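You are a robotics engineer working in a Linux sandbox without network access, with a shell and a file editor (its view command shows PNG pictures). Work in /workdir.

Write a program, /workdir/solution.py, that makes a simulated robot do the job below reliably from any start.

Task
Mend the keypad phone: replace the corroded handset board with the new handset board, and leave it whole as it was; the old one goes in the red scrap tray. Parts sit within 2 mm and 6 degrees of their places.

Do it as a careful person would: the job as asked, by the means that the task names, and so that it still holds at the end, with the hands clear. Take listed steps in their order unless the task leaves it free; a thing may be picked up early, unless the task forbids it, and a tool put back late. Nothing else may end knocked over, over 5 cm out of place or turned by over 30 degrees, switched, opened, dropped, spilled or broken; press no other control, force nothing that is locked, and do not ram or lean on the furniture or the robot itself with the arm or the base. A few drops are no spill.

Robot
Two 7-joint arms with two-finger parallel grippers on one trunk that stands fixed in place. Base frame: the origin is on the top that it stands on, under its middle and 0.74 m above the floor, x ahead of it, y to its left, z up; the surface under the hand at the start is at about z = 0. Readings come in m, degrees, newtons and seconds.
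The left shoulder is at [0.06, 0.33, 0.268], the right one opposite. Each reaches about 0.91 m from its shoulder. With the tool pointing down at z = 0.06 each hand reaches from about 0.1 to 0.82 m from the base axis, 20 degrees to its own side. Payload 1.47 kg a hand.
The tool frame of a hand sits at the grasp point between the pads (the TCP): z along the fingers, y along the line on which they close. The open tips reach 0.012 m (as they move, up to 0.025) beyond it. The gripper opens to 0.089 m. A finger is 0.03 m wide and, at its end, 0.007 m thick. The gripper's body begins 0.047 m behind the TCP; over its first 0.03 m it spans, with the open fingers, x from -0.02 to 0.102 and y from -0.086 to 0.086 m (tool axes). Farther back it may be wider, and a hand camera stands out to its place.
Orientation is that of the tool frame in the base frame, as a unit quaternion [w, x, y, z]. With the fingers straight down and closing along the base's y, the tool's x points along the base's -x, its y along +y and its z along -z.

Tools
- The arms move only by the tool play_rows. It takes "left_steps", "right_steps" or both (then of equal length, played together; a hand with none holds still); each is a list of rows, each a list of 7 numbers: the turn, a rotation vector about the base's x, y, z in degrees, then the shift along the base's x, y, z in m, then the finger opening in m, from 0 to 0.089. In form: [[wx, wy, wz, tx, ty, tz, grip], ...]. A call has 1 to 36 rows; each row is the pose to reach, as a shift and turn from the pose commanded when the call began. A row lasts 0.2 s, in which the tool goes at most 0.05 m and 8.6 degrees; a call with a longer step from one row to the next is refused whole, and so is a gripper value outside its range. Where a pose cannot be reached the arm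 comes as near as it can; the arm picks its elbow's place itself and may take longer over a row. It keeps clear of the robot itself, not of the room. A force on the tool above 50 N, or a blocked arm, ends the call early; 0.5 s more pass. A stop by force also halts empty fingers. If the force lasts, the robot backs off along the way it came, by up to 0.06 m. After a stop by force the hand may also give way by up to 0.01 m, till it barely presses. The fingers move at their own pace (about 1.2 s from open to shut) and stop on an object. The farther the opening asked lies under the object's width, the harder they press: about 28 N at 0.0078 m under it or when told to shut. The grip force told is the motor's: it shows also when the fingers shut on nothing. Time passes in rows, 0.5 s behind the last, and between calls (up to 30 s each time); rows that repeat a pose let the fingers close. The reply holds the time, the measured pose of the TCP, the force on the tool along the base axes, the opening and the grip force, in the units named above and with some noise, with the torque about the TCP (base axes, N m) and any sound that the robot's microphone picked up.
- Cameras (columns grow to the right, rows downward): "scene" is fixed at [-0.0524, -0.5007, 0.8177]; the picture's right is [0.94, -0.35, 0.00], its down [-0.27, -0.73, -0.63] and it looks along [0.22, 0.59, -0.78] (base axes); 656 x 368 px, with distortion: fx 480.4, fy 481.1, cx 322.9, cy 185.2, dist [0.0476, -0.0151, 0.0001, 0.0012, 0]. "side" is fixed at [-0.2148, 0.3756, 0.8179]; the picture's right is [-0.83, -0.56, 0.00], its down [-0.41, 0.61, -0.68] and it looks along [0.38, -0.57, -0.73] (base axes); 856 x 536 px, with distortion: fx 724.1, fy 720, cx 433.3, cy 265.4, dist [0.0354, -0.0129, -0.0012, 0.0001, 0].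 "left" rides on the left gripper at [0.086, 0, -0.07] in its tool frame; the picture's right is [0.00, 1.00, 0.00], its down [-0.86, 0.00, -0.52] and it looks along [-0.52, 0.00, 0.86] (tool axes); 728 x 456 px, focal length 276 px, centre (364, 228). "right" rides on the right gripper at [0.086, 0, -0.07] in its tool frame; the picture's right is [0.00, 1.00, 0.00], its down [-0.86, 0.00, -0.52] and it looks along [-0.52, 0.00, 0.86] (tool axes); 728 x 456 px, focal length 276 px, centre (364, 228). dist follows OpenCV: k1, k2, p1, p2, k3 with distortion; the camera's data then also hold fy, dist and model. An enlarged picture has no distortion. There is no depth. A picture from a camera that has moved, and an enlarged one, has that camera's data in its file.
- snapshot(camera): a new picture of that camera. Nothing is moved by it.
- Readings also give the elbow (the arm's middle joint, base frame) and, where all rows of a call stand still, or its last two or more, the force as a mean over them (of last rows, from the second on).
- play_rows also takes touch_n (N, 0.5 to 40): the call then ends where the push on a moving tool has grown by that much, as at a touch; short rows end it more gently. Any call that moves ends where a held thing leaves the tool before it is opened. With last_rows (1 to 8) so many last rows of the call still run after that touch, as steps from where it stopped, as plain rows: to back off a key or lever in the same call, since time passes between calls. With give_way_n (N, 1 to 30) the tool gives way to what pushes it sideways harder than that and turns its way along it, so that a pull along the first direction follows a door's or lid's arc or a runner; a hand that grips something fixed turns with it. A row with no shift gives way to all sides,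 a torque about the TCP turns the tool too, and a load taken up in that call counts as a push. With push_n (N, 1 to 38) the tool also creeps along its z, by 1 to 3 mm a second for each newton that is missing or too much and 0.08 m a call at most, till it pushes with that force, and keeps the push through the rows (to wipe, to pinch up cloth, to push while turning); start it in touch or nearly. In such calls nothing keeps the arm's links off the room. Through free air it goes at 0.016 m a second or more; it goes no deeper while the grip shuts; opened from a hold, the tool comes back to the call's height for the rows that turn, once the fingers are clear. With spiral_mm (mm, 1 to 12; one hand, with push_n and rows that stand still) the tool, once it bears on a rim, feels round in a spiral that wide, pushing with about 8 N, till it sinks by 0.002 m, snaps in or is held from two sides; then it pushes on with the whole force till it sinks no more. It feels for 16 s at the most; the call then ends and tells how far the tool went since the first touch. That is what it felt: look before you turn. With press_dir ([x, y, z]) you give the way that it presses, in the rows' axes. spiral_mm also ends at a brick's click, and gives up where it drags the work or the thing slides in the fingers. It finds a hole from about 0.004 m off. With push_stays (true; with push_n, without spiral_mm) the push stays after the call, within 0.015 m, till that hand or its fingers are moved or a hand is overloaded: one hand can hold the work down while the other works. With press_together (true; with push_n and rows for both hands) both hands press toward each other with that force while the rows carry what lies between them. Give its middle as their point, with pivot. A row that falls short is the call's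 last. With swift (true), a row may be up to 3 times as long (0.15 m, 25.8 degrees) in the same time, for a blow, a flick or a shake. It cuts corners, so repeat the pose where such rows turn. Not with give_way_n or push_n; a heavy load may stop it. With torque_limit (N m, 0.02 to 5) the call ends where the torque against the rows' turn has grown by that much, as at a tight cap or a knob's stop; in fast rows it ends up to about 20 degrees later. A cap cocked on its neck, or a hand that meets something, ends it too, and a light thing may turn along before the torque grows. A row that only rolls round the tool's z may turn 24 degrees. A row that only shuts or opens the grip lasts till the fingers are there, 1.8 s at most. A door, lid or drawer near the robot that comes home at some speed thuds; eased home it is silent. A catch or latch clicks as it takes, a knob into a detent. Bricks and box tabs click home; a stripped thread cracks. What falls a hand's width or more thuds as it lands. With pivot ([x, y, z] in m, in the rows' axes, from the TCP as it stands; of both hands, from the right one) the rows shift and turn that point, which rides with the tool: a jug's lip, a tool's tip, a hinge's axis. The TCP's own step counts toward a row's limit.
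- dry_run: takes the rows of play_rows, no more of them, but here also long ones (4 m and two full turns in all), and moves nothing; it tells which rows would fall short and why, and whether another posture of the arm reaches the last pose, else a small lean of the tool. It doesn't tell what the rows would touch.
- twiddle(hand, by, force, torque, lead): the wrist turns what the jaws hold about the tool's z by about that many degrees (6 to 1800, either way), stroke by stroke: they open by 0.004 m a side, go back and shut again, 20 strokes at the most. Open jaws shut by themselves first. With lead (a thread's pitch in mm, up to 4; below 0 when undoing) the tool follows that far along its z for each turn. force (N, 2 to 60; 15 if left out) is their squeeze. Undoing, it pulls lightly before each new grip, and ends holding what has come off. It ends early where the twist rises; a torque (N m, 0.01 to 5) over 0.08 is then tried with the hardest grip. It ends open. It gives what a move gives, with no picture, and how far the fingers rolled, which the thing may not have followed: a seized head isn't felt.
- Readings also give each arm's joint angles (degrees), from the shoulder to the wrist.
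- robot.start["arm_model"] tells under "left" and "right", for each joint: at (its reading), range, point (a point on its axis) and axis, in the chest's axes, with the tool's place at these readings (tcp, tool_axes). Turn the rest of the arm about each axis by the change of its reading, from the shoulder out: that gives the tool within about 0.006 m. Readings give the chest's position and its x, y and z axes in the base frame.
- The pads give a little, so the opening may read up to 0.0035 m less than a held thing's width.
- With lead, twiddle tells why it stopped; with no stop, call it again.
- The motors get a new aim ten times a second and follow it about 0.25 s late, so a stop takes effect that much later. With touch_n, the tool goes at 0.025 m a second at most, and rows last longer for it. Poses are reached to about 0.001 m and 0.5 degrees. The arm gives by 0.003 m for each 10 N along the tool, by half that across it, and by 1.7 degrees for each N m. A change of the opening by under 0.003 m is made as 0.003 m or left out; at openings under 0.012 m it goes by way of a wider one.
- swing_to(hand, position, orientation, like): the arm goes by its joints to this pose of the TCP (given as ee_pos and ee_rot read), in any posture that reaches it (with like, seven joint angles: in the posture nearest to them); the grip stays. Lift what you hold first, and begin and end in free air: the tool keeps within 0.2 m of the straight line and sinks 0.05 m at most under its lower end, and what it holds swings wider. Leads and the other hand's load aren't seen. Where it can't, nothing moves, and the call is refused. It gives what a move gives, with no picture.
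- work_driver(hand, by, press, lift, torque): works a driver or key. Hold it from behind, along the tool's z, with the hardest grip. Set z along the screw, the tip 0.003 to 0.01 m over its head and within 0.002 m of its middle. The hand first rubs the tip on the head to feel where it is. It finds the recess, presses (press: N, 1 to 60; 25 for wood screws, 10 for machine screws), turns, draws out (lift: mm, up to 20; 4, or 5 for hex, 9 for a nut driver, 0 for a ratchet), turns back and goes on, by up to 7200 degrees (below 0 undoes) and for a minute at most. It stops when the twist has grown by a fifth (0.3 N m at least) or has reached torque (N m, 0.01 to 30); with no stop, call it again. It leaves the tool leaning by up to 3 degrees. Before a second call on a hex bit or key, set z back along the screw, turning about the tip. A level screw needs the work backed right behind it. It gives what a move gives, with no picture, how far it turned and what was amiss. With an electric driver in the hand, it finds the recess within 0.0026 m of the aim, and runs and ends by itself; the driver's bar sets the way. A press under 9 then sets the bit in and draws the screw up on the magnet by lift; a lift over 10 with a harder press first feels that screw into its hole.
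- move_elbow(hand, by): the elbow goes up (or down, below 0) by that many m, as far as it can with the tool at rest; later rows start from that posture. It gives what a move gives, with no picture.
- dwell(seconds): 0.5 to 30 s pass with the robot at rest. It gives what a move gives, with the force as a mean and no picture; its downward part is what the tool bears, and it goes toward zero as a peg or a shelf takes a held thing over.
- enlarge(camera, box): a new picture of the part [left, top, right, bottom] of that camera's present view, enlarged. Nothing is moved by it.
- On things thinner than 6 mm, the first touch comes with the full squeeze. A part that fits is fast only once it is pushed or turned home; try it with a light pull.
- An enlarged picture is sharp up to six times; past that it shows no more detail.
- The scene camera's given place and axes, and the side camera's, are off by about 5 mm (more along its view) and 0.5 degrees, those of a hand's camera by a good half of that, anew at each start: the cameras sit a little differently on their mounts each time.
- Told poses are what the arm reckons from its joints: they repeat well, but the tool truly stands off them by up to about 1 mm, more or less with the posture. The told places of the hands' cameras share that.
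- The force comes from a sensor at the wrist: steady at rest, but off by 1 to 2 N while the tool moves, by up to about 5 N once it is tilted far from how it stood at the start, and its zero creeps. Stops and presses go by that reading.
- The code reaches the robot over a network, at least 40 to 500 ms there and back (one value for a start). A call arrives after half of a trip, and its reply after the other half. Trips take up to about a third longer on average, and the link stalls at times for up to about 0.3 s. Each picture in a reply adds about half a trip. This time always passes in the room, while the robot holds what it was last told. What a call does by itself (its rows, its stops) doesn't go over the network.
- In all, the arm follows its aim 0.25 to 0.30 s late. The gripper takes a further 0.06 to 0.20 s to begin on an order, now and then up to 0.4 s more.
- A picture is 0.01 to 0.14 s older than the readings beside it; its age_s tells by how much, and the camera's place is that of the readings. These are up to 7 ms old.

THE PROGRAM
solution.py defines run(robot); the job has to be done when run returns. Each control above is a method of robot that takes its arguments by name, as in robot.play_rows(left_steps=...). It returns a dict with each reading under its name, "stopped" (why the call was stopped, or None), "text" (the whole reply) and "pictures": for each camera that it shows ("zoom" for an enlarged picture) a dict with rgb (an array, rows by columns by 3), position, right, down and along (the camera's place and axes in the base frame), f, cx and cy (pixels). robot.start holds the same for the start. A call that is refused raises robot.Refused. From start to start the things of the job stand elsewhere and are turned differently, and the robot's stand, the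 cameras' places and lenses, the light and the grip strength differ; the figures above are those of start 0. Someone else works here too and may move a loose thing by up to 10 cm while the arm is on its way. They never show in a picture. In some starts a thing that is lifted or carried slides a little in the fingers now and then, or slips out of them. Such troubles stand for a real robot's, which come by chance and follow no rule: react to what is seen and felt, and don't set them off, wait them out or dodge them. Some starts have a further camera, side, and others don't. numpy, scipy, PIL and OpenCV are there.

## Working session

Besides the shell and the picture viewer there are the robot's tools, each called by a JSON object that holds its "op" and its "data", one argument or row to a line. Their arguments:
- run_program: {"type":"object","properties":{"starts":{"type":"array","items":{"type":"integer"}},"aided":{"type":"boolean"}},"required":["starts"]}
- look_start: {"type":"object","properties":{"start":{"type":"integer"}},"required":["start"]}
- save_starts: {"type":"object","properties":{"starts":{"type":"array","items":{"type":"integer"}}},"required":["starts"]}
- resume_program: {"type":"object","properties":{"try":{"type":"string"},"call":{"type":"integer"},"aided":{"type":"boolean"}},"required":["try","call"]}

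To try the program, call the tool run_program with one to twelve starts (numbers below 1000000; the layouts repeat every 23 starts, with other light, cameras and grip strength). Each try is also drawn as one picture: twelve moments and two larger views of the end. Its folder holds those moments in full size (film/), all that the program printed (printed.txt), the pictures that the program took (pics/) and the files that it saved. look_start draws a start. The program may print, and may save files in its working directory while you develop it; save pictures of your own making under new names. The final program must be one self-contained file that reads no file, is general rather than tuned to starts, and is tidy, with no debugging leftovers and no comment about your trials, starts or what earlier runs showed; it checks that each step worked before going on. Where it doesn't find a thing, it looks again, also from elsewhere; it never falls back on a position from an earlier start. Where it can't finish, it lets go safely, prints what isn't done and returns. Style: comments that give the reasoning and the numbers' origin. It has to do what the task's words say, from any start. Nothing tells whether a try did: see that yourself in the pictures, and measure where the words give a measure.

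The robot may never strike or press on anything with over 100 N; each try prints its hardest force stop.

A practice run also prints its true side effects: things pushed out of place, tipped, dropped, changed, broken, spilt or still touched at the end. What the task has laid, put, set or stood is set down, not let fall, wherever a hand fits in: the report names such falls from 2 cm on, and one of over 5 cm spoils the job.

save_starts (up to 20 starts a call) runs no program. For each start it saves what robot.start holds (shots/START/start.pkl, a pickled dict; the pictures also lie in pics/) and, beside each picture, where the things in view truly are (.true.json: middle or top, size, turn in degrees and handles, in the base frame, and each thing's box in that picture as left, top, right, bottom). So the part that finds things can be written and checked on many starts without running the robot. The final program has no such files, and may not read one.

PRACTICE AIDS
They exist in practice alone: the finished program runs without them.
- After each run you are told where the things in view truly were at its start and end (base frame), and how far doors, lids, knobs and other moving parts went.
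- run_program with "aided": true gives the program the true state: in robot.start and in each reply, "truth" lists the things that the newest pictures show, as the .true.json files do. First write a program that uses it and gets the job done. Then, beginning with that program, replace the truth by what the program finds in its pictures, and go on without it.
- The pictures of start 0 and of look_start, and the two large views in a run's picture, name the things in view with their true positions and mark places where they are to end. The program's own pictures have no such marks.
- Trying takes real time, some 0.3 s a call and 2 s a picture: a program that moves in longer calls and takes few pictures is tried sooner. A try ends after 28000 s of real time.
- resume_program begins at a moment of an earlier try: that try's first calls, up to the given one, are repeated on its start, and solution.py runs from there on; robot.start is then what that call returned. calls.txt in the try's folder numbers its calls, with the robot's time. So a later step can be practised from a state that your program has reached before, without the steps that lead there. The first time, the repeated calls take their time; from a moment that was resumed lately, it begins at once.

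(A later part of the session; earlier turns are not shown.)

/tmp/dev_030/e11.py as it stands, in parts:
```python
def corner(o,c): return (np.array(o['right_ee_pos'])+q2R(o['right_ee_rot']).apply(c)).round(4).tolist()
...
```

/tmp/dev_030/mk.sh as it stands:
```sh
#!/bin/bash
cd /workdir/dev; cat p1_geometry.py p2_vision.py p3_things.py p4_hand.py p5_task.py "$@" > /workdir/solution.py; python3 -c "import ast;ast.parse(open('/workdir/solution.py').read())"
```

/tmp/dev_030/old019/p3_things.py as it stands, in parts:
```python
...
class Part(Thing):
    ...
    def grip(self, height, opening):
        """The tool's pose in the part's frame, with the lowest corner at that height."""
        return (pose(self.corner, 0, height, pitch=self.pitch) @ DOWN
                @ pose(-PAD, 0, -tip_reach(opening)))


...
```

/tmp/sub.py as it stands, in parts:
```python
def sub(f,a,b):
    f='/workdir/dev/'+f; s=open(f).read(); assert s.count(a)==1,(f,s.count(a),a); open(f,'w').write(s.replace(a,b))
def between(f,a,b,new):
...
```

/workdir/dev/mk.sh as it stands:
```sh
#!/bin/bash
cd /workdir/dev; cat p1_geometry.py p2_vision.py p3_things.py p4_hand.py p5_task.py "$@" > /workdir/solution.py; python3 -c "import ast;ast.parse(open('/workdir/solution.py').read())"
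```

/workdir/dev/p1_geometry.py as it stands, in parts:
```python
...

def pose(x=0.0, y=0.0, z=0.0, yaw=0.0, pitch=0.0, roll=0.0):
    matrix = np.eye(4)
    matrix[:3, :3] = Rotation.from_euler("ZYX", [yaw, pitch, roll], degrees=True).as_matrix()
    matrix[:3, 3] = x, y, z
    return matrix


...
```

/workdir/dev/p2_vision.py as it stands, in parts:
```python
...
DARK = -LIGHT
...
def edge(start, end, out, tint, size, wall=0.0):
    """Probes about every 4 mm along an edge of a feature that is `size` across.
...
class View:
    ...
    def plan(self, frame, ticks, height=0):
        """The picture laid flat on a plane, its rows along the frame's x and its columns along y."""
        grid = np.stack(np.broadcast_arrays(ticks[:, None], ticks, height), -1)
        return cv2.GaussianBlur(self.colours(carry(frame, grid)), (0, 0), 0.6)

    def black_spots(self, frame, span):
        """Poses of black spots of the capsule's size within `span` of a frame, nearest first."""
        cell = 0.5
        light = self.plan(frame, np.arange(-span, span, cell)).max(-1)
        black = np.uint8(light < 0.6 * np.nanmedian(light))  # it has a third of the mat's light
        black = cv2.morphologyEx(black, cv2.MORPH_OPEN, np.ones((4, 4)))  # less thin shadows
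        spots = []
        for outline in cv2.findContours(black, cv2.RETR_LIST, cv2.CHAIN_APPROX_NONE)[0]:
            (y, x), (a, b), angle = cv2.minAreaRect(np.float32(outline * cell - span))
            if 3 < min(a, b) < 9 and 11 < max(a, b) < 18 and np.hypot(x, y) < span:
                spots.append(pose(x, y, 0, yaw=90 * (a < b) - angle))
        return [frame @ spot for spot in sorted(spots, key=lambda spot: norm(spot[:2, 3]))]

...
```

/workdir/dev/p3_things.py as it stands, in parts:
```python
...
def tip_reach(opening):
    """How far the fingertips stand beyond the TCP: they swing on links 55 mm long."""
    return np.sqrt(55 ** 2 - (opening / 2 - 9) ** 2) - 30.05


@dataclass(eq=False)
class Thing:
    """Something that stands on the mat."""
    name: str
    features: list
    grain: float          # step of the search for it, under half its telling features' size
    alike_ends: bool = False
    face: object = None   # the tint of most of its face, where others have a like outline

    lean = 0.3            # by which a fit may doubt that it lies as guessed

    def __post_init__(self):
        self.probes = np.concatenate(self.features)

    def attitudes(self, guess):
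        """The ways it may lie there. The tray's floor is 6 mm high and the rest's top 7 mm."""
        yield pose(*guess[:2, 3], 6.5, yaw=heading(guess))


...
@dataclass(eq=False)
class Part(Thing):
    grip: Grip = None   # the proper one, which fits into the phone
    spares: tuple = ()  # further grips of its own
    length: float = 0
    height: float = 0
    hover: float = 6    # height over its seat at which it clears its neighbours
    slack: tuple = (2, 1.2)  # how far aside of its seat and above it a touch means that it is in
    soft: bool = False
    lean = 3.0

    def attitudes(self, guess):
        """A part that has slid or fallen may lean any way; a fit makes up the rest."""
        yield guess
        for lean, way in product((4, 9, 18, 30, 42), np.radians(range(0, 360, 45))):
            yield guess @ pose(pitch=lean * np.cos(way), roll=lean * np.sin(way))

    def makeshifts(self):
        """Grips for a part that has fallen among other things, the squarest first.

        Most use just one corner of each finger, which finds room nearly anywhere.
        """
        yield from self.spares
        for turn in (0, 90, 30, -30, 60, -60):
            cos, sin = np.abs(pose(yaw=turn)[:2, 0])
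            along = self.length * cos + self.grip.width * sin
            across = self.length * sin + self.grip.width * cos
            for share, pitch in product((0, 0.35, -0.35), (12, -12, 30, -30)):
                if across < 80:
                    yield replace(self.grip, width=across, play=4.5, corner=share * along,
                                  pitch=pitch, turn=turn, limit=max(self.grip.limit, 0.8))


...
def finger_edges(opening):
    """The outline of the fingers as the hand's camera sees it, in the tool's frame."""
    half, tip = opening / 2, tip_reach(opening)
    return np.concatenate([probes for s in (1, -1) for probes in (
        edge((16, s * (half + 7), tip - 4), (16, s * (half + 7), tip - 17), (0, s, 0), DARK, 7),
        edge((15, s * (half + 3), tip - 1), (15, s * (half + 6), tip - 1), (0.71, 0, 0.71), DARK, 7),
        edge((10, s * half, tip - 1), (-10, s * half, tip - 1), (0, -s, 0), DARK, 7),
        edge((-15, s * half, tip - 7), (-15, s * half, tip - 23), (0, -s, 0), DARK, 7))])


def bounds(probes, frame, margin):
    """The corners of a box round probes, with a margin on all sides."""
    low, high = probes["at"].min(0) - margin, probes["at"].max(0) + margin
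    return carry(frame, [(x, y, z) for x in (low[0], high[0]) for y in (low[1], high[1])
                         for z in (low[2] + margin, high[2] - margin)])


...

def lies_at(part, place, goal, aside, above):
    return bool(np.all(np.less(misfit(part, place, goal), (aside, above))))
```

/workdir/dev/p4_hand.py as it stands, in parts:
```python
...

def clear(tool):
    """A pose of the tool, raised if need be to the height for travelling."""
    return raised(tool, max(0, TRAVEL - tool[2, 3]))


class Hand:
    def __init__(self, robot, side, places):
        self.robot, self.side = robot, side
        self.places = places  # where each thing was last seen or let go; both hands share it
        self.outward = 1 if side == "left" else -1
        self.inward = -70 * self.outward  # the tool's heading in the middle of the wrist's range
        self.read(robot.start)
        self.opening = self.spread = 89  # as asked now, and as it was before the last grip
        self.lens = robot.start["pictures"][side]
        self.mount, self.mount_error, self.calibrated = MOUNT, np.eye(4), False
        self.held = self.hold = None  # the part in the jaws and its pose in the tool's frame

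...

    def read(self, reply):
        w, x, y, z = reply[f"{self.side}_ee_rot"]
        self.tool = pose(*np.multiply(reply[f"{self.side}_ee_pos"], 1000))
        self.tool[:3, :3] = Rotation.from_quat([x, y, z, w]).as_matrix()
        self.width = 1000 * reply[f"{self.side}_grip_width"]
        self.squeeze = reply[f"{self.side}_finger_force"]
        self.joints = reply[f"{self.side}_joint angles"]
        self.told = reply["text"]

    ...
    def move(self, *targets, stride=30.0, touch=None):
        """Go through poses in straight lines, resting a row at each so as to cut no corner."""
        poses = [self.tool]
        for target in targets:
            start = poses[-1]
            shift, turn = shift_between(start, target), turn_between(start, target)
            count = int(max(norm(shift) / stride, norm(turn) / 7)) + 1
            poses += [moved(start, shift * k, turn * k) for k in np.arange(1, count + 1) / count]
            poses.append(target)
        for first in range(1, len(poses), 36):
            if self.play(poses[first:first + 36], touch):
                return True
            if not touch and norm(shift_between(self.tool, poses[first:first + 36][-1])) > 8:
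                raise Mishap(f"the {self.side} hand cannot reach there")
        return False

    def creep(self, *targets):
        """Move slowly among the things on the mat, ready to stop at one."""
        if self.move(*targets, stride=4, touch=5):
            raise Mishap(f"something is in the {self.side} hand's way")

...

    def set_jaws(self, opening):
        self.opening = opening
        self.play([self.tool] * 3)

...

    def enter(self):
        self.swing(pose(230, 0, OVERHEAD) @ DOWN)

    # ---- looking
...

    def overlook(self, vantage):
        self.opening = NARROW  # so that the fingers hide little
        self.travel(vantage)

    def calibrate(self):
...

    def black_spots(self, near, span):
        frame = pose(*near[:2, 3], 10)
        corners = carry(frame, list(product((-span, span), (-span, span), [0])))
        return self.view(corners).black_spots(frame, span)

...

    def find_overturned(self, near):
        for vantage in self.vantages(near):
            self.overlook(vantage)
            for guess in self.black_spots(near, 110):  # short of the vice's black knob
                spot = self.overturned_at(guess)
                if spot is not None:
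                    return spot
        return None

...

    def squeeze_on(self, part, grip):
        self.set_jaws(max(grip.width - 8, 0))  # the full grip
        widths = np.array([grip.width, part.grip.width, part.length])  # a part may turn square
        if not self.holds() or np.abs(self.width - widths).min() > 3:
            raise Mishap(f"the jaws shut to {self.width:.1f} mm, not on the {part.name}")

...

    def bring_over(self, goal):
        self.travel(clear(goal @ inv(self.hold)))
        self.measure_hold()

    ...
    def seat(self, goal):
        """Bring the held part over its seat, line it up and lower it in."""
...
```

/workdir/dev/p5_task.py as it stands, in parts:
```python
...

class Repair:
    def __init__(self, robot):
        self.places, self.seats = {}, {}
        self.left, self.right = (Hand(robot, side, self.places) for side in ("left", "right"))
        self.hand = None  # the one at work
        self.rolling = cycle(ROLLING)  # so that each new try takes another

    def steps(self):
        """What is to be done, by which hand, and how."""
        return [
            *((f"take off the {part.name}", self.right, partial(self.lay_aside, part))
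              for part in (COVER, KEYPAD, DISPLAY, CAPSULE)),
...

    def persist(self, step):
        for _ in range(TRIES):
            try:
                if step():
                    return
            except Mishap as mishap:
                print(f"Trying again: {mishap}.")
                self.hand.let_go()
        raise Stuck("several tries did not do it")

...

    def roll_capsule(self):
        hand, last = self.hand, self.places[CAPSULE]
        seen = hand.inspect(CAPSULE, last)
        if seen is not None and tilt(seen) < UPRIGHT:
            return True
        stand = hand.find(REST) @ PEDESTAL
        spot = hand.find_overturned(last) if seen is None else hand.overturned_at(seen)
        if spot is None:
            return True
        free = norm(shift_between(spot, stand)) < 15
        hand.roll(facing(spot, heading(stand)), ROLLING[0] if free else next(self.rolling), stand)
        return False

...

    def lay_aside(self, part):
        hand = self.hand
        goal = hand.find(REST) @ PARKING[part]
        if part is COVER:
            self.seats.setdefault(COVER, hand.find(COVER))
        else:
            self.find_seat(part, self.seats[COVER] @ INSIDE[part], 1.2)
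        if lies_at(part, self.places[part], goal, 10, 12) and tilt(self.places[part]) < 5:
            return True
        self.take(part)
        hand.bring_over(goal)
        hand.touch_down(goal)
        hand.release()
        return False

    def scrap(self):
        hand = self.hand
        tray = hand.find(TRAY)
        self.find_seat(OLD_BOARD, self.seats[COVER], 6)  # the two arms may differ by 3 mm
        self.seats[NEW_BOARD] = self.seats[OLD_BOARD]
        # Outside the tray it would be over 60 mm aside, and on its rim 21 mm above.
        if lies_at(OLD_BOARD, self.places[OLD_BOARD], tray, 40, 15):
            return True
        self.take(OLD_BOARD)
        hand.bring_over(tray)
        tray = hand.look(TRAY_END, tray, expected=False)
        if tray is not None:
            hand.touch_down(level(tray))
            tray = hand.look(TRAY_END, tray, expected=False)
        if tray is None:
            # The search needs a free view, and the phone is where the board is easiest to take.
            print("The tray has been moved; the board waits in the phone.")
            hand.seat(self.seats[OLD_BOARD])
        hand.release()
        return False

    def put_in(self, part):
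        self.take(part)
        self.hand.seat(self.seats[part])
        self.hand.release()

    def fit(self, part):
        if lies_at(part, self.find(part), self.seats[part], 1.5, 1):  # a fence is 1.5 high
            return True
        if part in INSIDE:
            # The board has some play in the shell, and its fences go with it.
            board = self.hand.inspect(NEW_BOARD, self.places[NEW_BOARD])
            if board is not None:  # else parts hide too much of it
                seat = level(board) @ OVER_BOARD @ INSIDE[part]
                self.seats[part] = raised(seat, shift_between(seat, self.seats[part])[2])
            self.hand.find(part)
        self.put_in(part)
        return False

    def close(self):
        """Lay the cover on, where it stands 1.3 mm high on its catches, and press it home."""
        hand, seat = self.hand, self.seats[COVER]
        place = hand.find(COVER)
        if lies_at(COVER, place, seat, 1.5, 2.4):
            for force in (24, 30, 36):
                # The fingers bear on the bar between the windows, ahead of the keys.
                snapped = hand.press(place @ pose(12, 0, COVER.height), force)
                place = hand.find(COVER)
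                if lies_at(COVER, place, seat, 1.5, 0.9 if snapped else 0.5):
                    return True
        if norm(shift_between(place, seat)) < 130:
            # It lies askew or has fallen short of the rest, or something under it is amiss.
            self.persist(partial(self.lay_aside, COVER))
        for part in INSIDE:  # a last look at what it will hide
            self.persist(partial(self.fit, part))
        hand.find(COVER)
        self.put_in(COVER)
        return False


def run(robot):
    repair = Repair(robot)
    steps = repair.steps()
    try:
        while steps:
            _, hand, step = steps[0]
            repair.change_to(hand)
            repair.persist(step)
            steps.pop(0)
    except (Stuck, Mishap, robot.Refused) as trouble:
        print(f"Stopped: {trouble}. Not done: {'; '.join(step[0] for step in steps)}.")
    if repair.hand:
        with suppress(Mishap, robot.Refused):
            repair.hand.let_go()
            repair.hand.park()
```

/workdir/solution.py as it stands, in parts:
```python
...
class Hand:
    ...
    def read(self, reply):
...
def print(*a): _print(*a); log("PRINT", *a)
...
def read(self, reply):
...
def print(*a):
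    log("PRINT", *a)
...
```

```bash
cd /workdir; for r in $(grep -l "^DROP" runs/*/log.txt); do echo "$r: $(grep "^DROP" $r | cut -d'(' -f1 | sort | uniq -c | tr -s ' ' | paste -sd,) :: $(grep "RESULT FAIL" $r | cut -c1-120)"; done; for r in $(grep -l "keypad slipped\|board slipped\|display slipped" runs/*/printed.txt); do echo $r; cat $r; done; ls runs | head -50 | paste -sd' '
```

```text
runs/022_start0/log.txt:  1 DROP corroded board , 1 DROP display , 1 DROP front cover , 1 DROP keypad , 1 DROP new board , 1 DROP receiver capsule  :: PRINT RESULT FAIL take off the display the display is nowhere to be seen
PRINT RESULT FAIL take off the receiver capsule several tries did not do it
PRINT RESULT FAIL fit the new board several tries did not do it
runs/022_start1/log.txt:  1 DROP corroded board , 1 DROP display , 1 DROP front cover , 1 DROP keypad , 1 DROP new board , 1 DROP receiver capsule  :: PRINT RESULT FAIL take off the front cover several tries did not do it
PRINT RESULT FAIL take off the receiver capsule several tries did not do it
PRINT RESULT FAIL fit the new board several tries did not do it
runs/022_start10/log.txt:  1 DROP corroded board , 1 DROP display , 1 DROP front cover , 1 DROP keypad , 1 DROP new board , 1 DROP receiver capsule  :: PRINT RESULT FAIL take off the front cover several tries did not do it
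PRINT RESULT FAIL take off the display several tries did not do it
PRINT RESULT FAIL take off the receiver capsule several tries did not do it
PRINT RESULT FAIL scrap the corroded board several tries did not do it
PRINT RESULT FAIL fit the new board several tries did not do it
runs/022_start11/log.txt:  1 DROP corroded board , 1 DROP display , 1 DROP front cover , 1 DROP keypad , 1 DROP new board , 1 DROP receiver capsule  :: PRINT RESULT FAIL take off the keypad several tries did not do it
PRINT RESULT FAIL fit the new board several tries did not do it
runs/022_start2/log.txt:  1 DROP corroded board , 1 DROP display , 1 DROP front cover , 1 DROP keypad , 1 DROP new board , 1 DROP receiver capsule  :: PRINT RESULT FAIL take off the receiver capsule several tries did not do it
PRINT RESULT FAIL fit the new board several tries did not do it
runs/022_start3/log.txt:  1 DROP corroded board , 1 DROP display , 1 DROP front cover , 1 DROP keypad , 1 DROP new board , 1 DROP receiver capsule  :: PRINT RESULT FAIL take off the front cover several tries did not do it
PRINT RESULT FAIL scrap the corroded board several tries did not do it
PRINT RESULT FAIL fit the new board several tries did not do it
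runs/022_start4/log.txt:  1 DROP display , 1 DROP front cover , 1 DROP keypad , 1 DROP new board , 1 DROP receiver capsule  :: PRINT RESULT FAIL take off the keypad the keypad is nowhere to be seen
PRINT RESULT FAIL scrap the corroded board several tries did not do it
PRINT RESULT FAIL fit the new board several tries did not do it
runs/022_start5/log.txt:  1 DROP display , 1 DROP front cover , 1 DROP keypad , 1 DROP new board , 1 DROP receiver capsule  :: PRINT RESULT FAIL take off the keypad the keypad is nowhere to be seen
PRINT RESULT FAIL scrap the corroded board several tries did not do it
PRINT RESULT FAIL fit the new board several tries did not do it
runs/022_start6/log.txt:  1 DROP corroded board , 1 DROP display , 1 DROP front cover , 1 DROP keypad , 1 DROP new board , 1 DROP receiver capsule  :: PRINT RESULT FAIL take off the front cover several tries did not do it
PRINT RESULT FAIL take off the keypad several tries did not do it
PRINT RESULT FAIL take off the display several tries did not do it
PRINT RESULT FAIL take off the receiver capsule several tries did not do it
PRINT RESULT FAIL fit the new board several tries did not do it
runs/022_start7/log.txt:  1 DROP corroded board , 1 DROP display , 1 DROP front cover , 1 DROP keypad , 1 DROP new board , 1 DROP receiver capsule  :: PRINT RESULT FAIL take off the front cover several tries did not do it
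PRINT RESULT FAIL take off the display several tries did not do it
PRINT RESULT FAIL take off the receiver capsule several tries did not do it
runs/022_start8/log.txt:  1 DROP corroded board , 1 DROP display , 1 DROP front cover , 1 DROP keypad , 1 DROP new board , 1 DROP receiver capsule  :: PRINT RESULT FAIL take off the keypad several tries did not do it
PRINT RESULT FAIL take off the display several tries did not do it
PRINT RESULT FAIL scrap the corroded board several tries did not do it
PRINT RESULT FAIL fit the new board several tries did not do it
runs/022_start9/log.txt:  1 DROP corroded board , 1 DROP display , 1 DROP front cover , 1 DROP keypad , 1 DROP new board , 1 DROP receiver capsule  :: PRINT RESULT FAIL take off the front cover several tries did not do it
PRINT RESULT FAIL take off the keypad several tries did not do it
PRINT RESULT FAIL take off the display several tries did not do it
PRINT RESULT FAIL take off the receiver capsule the receiver capsule is nowhere to be seen
PRINT RESULT FAIL scrap the corroded board several tries did not do it
PRINT RESULT FAIL fit the new board several tries did not do it
runs/027_start0/log.txt:  1 DROP corroded board , 1 DROP display , 1 DROP front cover , 1 DROP keypad , 1 DROP new board , 1 DROP receiver capsule  :: 
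runs/027_start1/log.txt:  1 DROP corroded board , 1 DROP display , 1 DROP front cover , 1 DROP keypad , 1 DROP new board , 1 DROP receiver capsule  :: 
runs/027_start2/log.txt:  1 DROP corroded board , 1 DROP display , 1 DROP front cover , 1 DROP keypad , 1 DROP new board , 1 DROP receiver capsule  :: 
runs/027_start3/log.txt:  1 DROP corroded board , 1 DROP display , 1 DROP front cover , 1 DROP keypad , 1 DROP new board , 1 DROP receiver capsule  :: PRINT RESULT FAIL take off the front cover no grip takes the front cover
PRINT RESULT FAIL take off the receiver capsule the receiver capsule is nowhere to be seen
runs/027_start4/log.txt:  1 DROP corroded board , 1 DROP display , 1 DROP front cover , 1 DROP keypad , 1 DROP new board , 1 DROP receiver capsule  :: PRINT RESULT FAIL take off the keypad the keypad is nowhere to be seen
PRINT RESULT FAIL take off the receiver capsule the receiver capsule is nowhere to be seen
runs/027_start5/log.txt:  1 DROP corroded board , 1 DROP display , 1 DROP front cover , 1 DROP keypad , 1 DROP new board , 1 DROP receiver capsule  :: PRINT RESULT FAIL take off the receiver capsule the receiver capsule is nowhere to be seen
runs/027_start6/log.txt:  1 DROP corroded board , 1 DROP display , 1 DROP front cover , 1 DROP keypad , 1 DROP new board , 1 DROP receiver capsule  :: PRINT RESULT FAIL take off the receiver capsule the receiver capsule is nowhere to be seen
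runs/027_start7/log.txt:  1 DROP corroded board , 1 DROP display , 1 DROP front cover , 1 DROP keypad , 1 DROP new board , 1 DROP receiver capsule  :: 
runs/035_start3/log.txt:  1 DROP receiver capsule  :: PRINT RESULT FAIL take off the receiver capsule the receiver capsule is nowhere to be seen
runs/035_start4/log.txt:  2 DROP receiver capsule  :: PRINT RESULT FAIL put back the display the right hand cannot reach there
runs/035_start5/log.txt:  2 DROP receiver capsule  :: 
runs/035_start6/log.txt:  2 DROP receiver capsule  :: 
runs/035_start7/log.txt:  1 DROP receiver capsule  :: PRINT RESULT FAIL take off the receiver capsule the receiver capsule is nowhere to be seen
runs/035_start8/log.txt:  2 DROP receiver capsule  :: 
runs/040_start10/log.txt:  2 DROP front cover  :: 
runs/040_start11/log.txt:  1 DROP front cover  :: PRINT RESULT FAIL take off the front cover no grip takes the front cover
runs/040_start12/log.txt:  1 DROP front cover  :: PRINT RESULT FAIL take off the front cover no grip takes the front cover
runs/040_start13/log.txt:  2 DROP front cover  :: 
runs/040_start3/log.txt:  2 DROP front cover  :: 
runs/041_start10/log.txt:  2 DROP front cover  :: 
runs/041_start11/log.txt:  2 DROP front cover  :: 
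runs/041_start12/log.txt:  2 DROP front cover  :: 
runs/041_start14/log.txt:  2 DROP front cover  :: 
runs/041_start15/log.txt:  2 DROP front cover  :: 
runs/021_start12/printed.txt
Trying again: the keypad slipped out of the fingers.
runs/022_start9/printed.txt
[ WARN:0@48.186] global loadsave.cpp:1063 imwrite_ Unsupported depth image for selected encoder is fallbacked to CV_8U.
Trying again: the front cover was let go on purpose.
Trying again: the right hand was stopped: stopped in row 2 (right hand): the held thing left the tool; the commanded pose is now the measured one.
Trying again: the jaws shut to 40.3 mm, not on the front cover.
Trying again: the jaws shut to 39.6 mm, not on the front cover.
RESULT FAIL take off the front cover several tries did not do it
Trying again: the keypad was let go on purpose.
Trying again: the keypad slipped out of the fingers.
Trying again: the right hand cannot reach there.
Trying again: the right hand cannot reach there.
RESULT FAIL take off the keypad several tries did not do it
Trying again: the display was let go on purpose.
Trying again: the display is no longer where it was seen.
RESULT FAIL take off the display several tries did not do it
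Trying again: the receiver capsule was let go on purpose.
RESULT FAIL take off the receiver capsule the receiver capsule is nowhere to be seen
Trying again: the corroded board was let go on purpose.
Trying again: the fingers stop 2.1 mm short of the corroded board.
Trying again: the fingers stop 2.4 mm short of the corroded board.
Trying again: the fingers stop 2.2 mm short of the corroded board.
RESULT FAIL scrap the corroded board several tries did not do it
Trying again: the new board was let go on purpose.
Trying again: the fingers stop 3.9 mm short of the new board.
Trying again: the fingers stop 3.7 mm short of the new board.
Trying again: the fingers stop 3.8 mm short of the new board.
RESULT FAIL fit the new board several tries did not do it
runs/028_start14/printed.txt
Trying again: the front cover slipped out of the fingers.
Trying again: the front cover slipped out of the fingers.
Trying again: the new board slipped out of the fingers.
runs/029_start28/printed.txt
Trying again: the keypad slipped out of the fingers.
runs/030_start41/printed.txt
Trying again: the keypad slipped out of the fingers.
003_start0 004_start0 005_start0 006_start0 007_start0 008_start0 008_start1 008_start2 008_start3 009_start0 010_start0 011_start0 012_start0 013_start0 014_start0 015_start0 016_start0 017_start0 018_start0 019_start1 019_start2 019_start3 019_start4 020_start10 020_start11 020_start12 020_start5 020_start6 020_start7 020_start8 020_start9 021_start10 021_start11 021_start12 021_start5 021_start6 021_start7 021_start8 021_start9 022_start0 022_start1 022_start10 022_start11 022_start2 022_start3 022_start4 022_start5 022_start6 022_start7 022_start8
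```

```bash
cd /workdir; dev/mk.sh; awk 'length>100 {print FILENAME": "FNR": "length}' solution.py; python3 - <<'EOF'
import ast,re,collections
src=open('/workdir/solution.py').read()
t=ast.parse(src)
names=set()
for n in ast.walk(t):
    if isinstance(n,(ast.FunctionDef,ast.ClassDef)): names.add(n.name)
    if isinstance(n,ast.Name) and isinstance(n.ctx,ast.Store): names.add(n.id)
    if isinstance(n,ast.Attribute) and isinstance(n.ctx,ast.Store): names.add(n.attr)
    if isinstance(n,ast.alias): names.add(n.asname or n.name)
    if isinstance(n,ast.arg): names.add(n.arg)
for n in sorted(names):
    if len(re.findall(r'\b'+re.escape(n)+r'\b',src))<2: print('unused',n)
print([n.name for n in ast.walk(t) if isinstance(n,(ast.FunctionDef,ast.ClassDef)) and not ast.get_docstring(n)])
print(len(src.splitlines()))
EOF
ls start0/pics; ls /workdir
```

```text
solution.py: 157: 101
solution.py: 417: 101
unused __post_init__
unused run
['pose', 'shift_between', 'raised', 'heading', 'tilt', 'level', 'Part', 'lies_at', 'Hand', 'Repair', 'run', '__init__', '__post_init__', '__init__', 'read', 'set_jaws', 'holds', 'enter', 'overlook', 'black_spots', 'find_overturned', 'squeeze_on', 'bring_over', '__init__', 'persist', 'roll_capsule', 'lay_aside', 'scrap', 'put_in', 'fit']
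997
000_left.json
000_left.png
000_right.json
000_right.png
000_scene.json
000_scene.png
000_side.json
000_side.png
dev
pics
runs
shots
solution.py
start0
```

View /workdir/start0/pics/000_side.png

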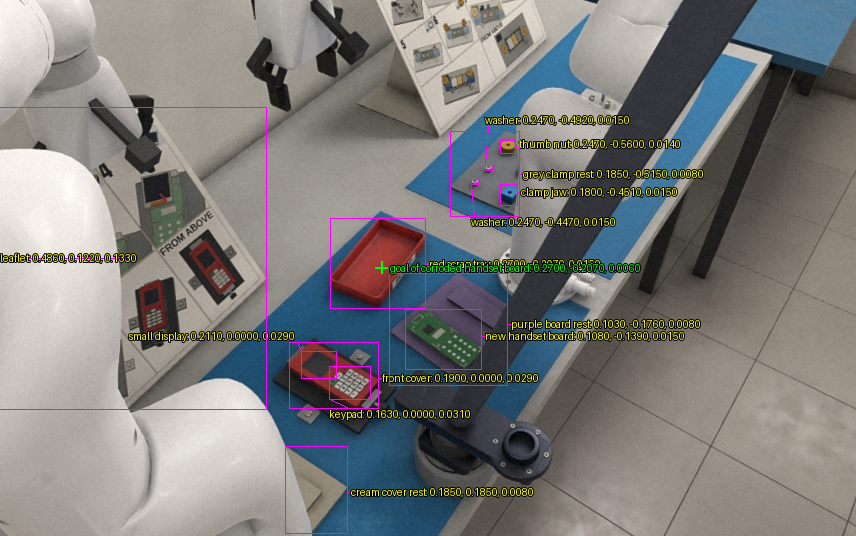

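```bash
cd /workdir; cp -r dev /tmp/dev_041; cat > /tmp/e2.py <<'EOF'
exec(open('/tmp/sub.py').read())
# ---- p1
sub('p1_geometry.py','''def pose(x=0.0, y=0.0, z=0.0, yaw=0.0, pitch=0.0, roll=0.0):
''','''def pose(x=0.0, y=0.0, z=0.0, yaw=0.0, pitch=0.0, roll=0.0):
    """A frame at a place, turned about z, then about its own y, then about its own x."""
''')
# ---- p2
sub('p2_vision.py','''"""The picture laid flat on a plane, its rows along the frame's x and its columns along y."""''',
'''"""The picture laid flat on a frame's plane; rows count along x and columns along y."""''')
sub('p2_vision.py','''            if 3 < min(a, b) < 9 and 11 < max(a, b) < 18 and np.hypot(x, y) < span:
''','''            # It measures 14 by 6 or by 4; blur, shadow and a slanting view add or take 3.
            if 3 < min(a, b) < 9 and 11 < max(a, b) < 18 and np.hypot(x, y) < span:
''')
# ---- p3
between('p3_things.py','@dataclass(eq=False)\nclass Thing:','    def __post_init__','''@dataclass(eq=False)
class Thing:
    """Something that stands on the mat."""
    name: str
    features: list            # the probes of each of its edges or patches
    grain: float              # step of the search for it, under half its telling features' size
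    alike_ends: bool = False  # whether a half turn leaves it the same
    face: object = None       # the tint of most of its face, where others have a like outline
    lean = 0.3                # by which a fit may doubt that it lies as guessed

''')
between('p3_things.py','class Part(Thing):','    def attitudes(self, guess):\n        """A part','''class Part(Thing):
    """A part of the phone, which a hand takes and lays."""
    grip: Grip = None        # the proper one, which fits into the phone
    spares: tuple = ()       # further grips of its own
    length: float = 0
    height: float = 0
    hover: float = 6         # height over its seat at which it clears its neighbours
    slack: tuple = (2, 1.2)  # how far aside of its seat and above it a touch means that it is in
    soft: bool = False       # whether the jaws squeeze it narrower
    lean = 3.0

''')
sub('p3_things.py','''                if across < 80:
''','''                if across < 80:  # the jaws open to 89
''')
between('p3_things.py','    half, tip = opening / 2, tip_reach(opening)','def bounds','''    half, tip = opening / 2, tip_reach(opening)
    return np.concatenate([edge(start, end, out, DARK, 7) for s in (1, -1) for start, end, out in (
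        ((16, s * (half + 7), tip - 4), (16, s * (half + 7), tip - 17), (0, s, 0)),
        ((15, s * (half + 3), tip - 1), (15, s * (half + 6), tip - 1), (0.71, 0, 0.71)),
        ((10, s * half, tip - 1), (-10, s * half, tip - 1), (0, -s, 0)),
        ((-15, s * half, tip - 7), (-15, s * half, tip - 23), (0, -s, 0)))])


''')
sub('p3_things.py','''def lies_at(part, place, goal, aside, above):
''','''def lies_at(part, place, goal, aside, above):
    """Whether all of a part lies within so much aside of its goal and above it."""
''')
# ---- p4
between('p4_hand.py','MOUNT = ','def clear(tool)','''# The camera in the tool's frame and the gripper's widest points, from the robot's data.
MOUNT = pose(86.2, 0, -70.3, pitch=-31.13) @ pose(yaw=90)
BODY = [(102, 0, -47), (0, 86, -47), (0, -86, -47)]

ACROSS = [66, -20, 0, 145, 0, 55, 66]  # joint angles of either arm reaching across, elbow up
MIDDLE = pose(245, 0, 0)               # of the mat that both hands reach, where a search begins

TRAVEL = 66     # TCP height at which fingers and load clear the keys, the highest thing at 34
SURVEY = 190    # TCP height from which one picture covers most of the mat
OVERHEAD = 350  # TCP height that clears the leaflet (265 mm), also where a swing sags
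NARROW = 16     # opening at which the fingers' links stand upright, so a push does not spread them
FITS = 0.65     # share of a thing's probes that have to agree; look-alikes stay below it


''')
sub('p4_hand.py','''class Hand:
''','''class Hand:
    """One arm with its gripper and camera."""

''')
sub('p4_hand.py','''    def read(self, reply):
''','''    def read(self, reply):
        """Keep this hand's readings from a reply."""
''')
sub('p4_hand.py','''        """Go through poses in straight lines, resting a row at each so as to cut no corner."""
''','''        """Go through poses in straight lines, resting a row at each so as to cut no corner.

        A row goes `stride` and 7 degrees at most (8.6 are allowed), and a call has 36 rows.
        """
''')
sub('p4_hand.py','''        """Move slowly among the things on the mat, ready to stop at one."""
''','''        """Move slowly among the things on the mat; 5 N is clear of the sensor's error."""
''')
sub('p4_hand.py','''    def set_jaws(self, opening):
''','''    def set_jaws(self, opening):
        """Open or shut the fingers, and wait till they are there."""
''')
sub('p4_hand.py','''    def enter(self):
''','''    def enter(self):
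        """Come in over the middle of the mat."""
''')
sub('p4_hand.py','''    def overlook(self, vantage):
        self.opening = NARROW  # so that the fingers hide little
''','''    def overlook(self, vantage):
        """Go to a pose for looking, with the fingers together so that they hide little."""
        self.opening = NARROW
''')
sub('p4_hand.py','''    def black_spots(self, near, span):
''','''    def black_spots(self, near, span):
        """What may be the overturned capsule, within `span` of a place."""
''')
sub('p4_hand.py','''    def find_overturned(self, near):
''','''    def find_overturned(self, near):
        """Where the capsule lies overturned, or None if no vantage shows it."""
''')
sub('p4_hand.py','''    def squeeze_on(self, part, grip):
        self.set_jaws(max(grip.width - 8, 0))  # the full grip
''','''    def squeeze_on(self, part, grip):
        """Shut the jaws, and tell by their opening that they have the part."""
        self.set_jaws(max(grip.width - 8, 0))  # 8 mm under its width gives the full grip
''')
sub('p4_hand.py','''    def bring_over(self, goal):
''','''    def bring_over(self, goal):
        """Carry the held part to over a place, and see whether it has slid on the way."""
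''')
# ---- p5
sub('p5_task.py','''class Repair:
''','''class Repair:
    """The steps of the job, and what has been seen of the things so far."""

''')
sub('p5_task.py','''        self.places, self.seats = {}, {}
''','''        self.places, self.seats = {}, {}  # where things are, and where parts belong in the phone
''')
sub('p5_task.py','''    def persist(self, step):
''','''    def persist(self, step):
        """Repeat a step until it sees its aim reached."""
''')
sub('p5_task.py','''    def roll_capsule(self):
''','''    def roll_capsule(self):
        """Give the capsule a quarter turn on the rest, unless it shows its face or is not found."""
''')
sub('p5_task.py','''    def lay_aside(self, part):
''','''    def lay_aside(self, part):
        """Have a part lie flat at its place on the rest."""
''')
sub('p5_task.py','''    def scrap(self):
''','''    def scrap(self):
        """Have the corroded board lie on the floor of the tray."""
''')
sub('p5_task.py','''    def put_in(self, part):
''','''    def put_in(self, part):
        """Carry a part that has just been found to its seat."""
''')
sub('p5_task.py','''    def fit(self, part):
''','''    def fit(self, part):
        """Have a part lie down in its seat."""
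''')
sub('p5_task.py','''            for force in (24, 30, 36):
''','''            for force in (24, 30, 36):  # a push fit takes up to 30 N
''')
sub('p5_task.py','''def run(robot):
''','''def run(robot):
    """Do the steps in order; whatever happens, end with the hands empty and clear."""
''')
EOF
cat /tmp/sub.py; python3 /tmp/e2.py; dev/mk.sh; awk 'length>100 {print FILENAME": "FNR": "length}' solution.py; diff <(cat /tmp/dev_041/p3_things.py) dev/p3_things.py
```

```text
def sub(f,a,b):
    f='/workdir/dev/'+f; s=open(f).read(); assert s.count(a)==1,(f,s.count(a),a); open(f,'w').write(s.replace(a,b))
def between(f,a,b,new):
    f='/workdir/dev/'+f; s=open(f).read(); i=s.index(a); j=s.index(b,i); open(f,'w').write(s[:i]+new+s[j:])
17,22c17,21
<     features: list
<     grain: float          # step of the search for it, under half its telling features' size
<     alike_ends: bool = False
<     face: object = None   # the tint of most of its face, where others have a like outline
< 
<     lean = 0.3            # by which a fit may doubt that it lies as guessed
---
>     features: list            # the probes of each of its edges or patches
>     grain: float              # step of the search for it, under half its telling features' size
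>     alike_ends: bool = False  # whether a half turn leaves it the same
>     face: object = None       # the tint of most of its face, where others have a like outline
>     lean = 0.3                # by which a fit may doubt that it lies as guessed
53,54c52,54
<     grip: Grip = None   # the proper one, which fits into the phone
<     spares: tuple = ()  # further grips of its own
---
>     """A part of the phone, which a hand takes and lays."""
>     grip: Grip = None        # the proper one, which fits into the phone
>     spares: tuple = ()       # further grips of its own
57c57
<     hover: float = 6    # height over its seat at which it clears its neighbours
---
>     hover: float = 6         # height over its seat at which it clears its neighbours
59c59
<     soft: bool = False
---
>     soft: bool = False       # whether the jaws squeeze it narrower
79c79
<                 if across < 80:
---
>                 if across < 80:  # the jaws open to 89
158,162c158,162
<     return np.concatenate([probes for s in (1, -1) for probes in (
<         edge((16, s * (half + 7), tip - 4), (16, s * (half + 7), tip - 17), (0, s, 0), DARK, 7),
<         edge((15, s * (half + 3), tip - 1), (15, s * (half + 6), tip - 1), (0.71, 0, 0.71), DARK, 7),
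<         edge((10, s * half, tip - 1), (-10, s * half, tip - 1), (0, -s, 0), DARK, 7),
<         edge((-15, s * half, tip - 7), (-15, s * half, tip - 23), (0, -s, 0), DARK, 7))])
---
>     return np.concatenate([edge(start, end, out, DARK, 7) for s in (1, -1) for start, end, out in (
>         ((16, s * (half + 7), tip - 4), (16, s * (half + 7), tip - 17), (0, s, 0)),
>         ((15, s * (half + 3), tip - 1), (15, s * (half + 6), tip - 1), (0.71, 0, 0.71)),
>         ((10, s * half, tip - 1), (-10, s * half, tip - 1), (0, -s, 0)),
>         ((-15, s * half, tip - 7), (-15, s * half, tip - 23), (0, -s, 0)))])
180a181
>     """Whether all of a part lies within so much aside of its goal and above it."""
```

```bash
cd /workdir; python3 - <<'EOF'
exec(open('/tmp/sub.py').read())
sub('p5_task.py','''        with suppress(Mishap, robot.Refused):
''','''        with suppress(Stuck, Mishap, robot.Refused):
''')
EOF
dev/mk.sh dbg.py
```

```text
(no output)
```

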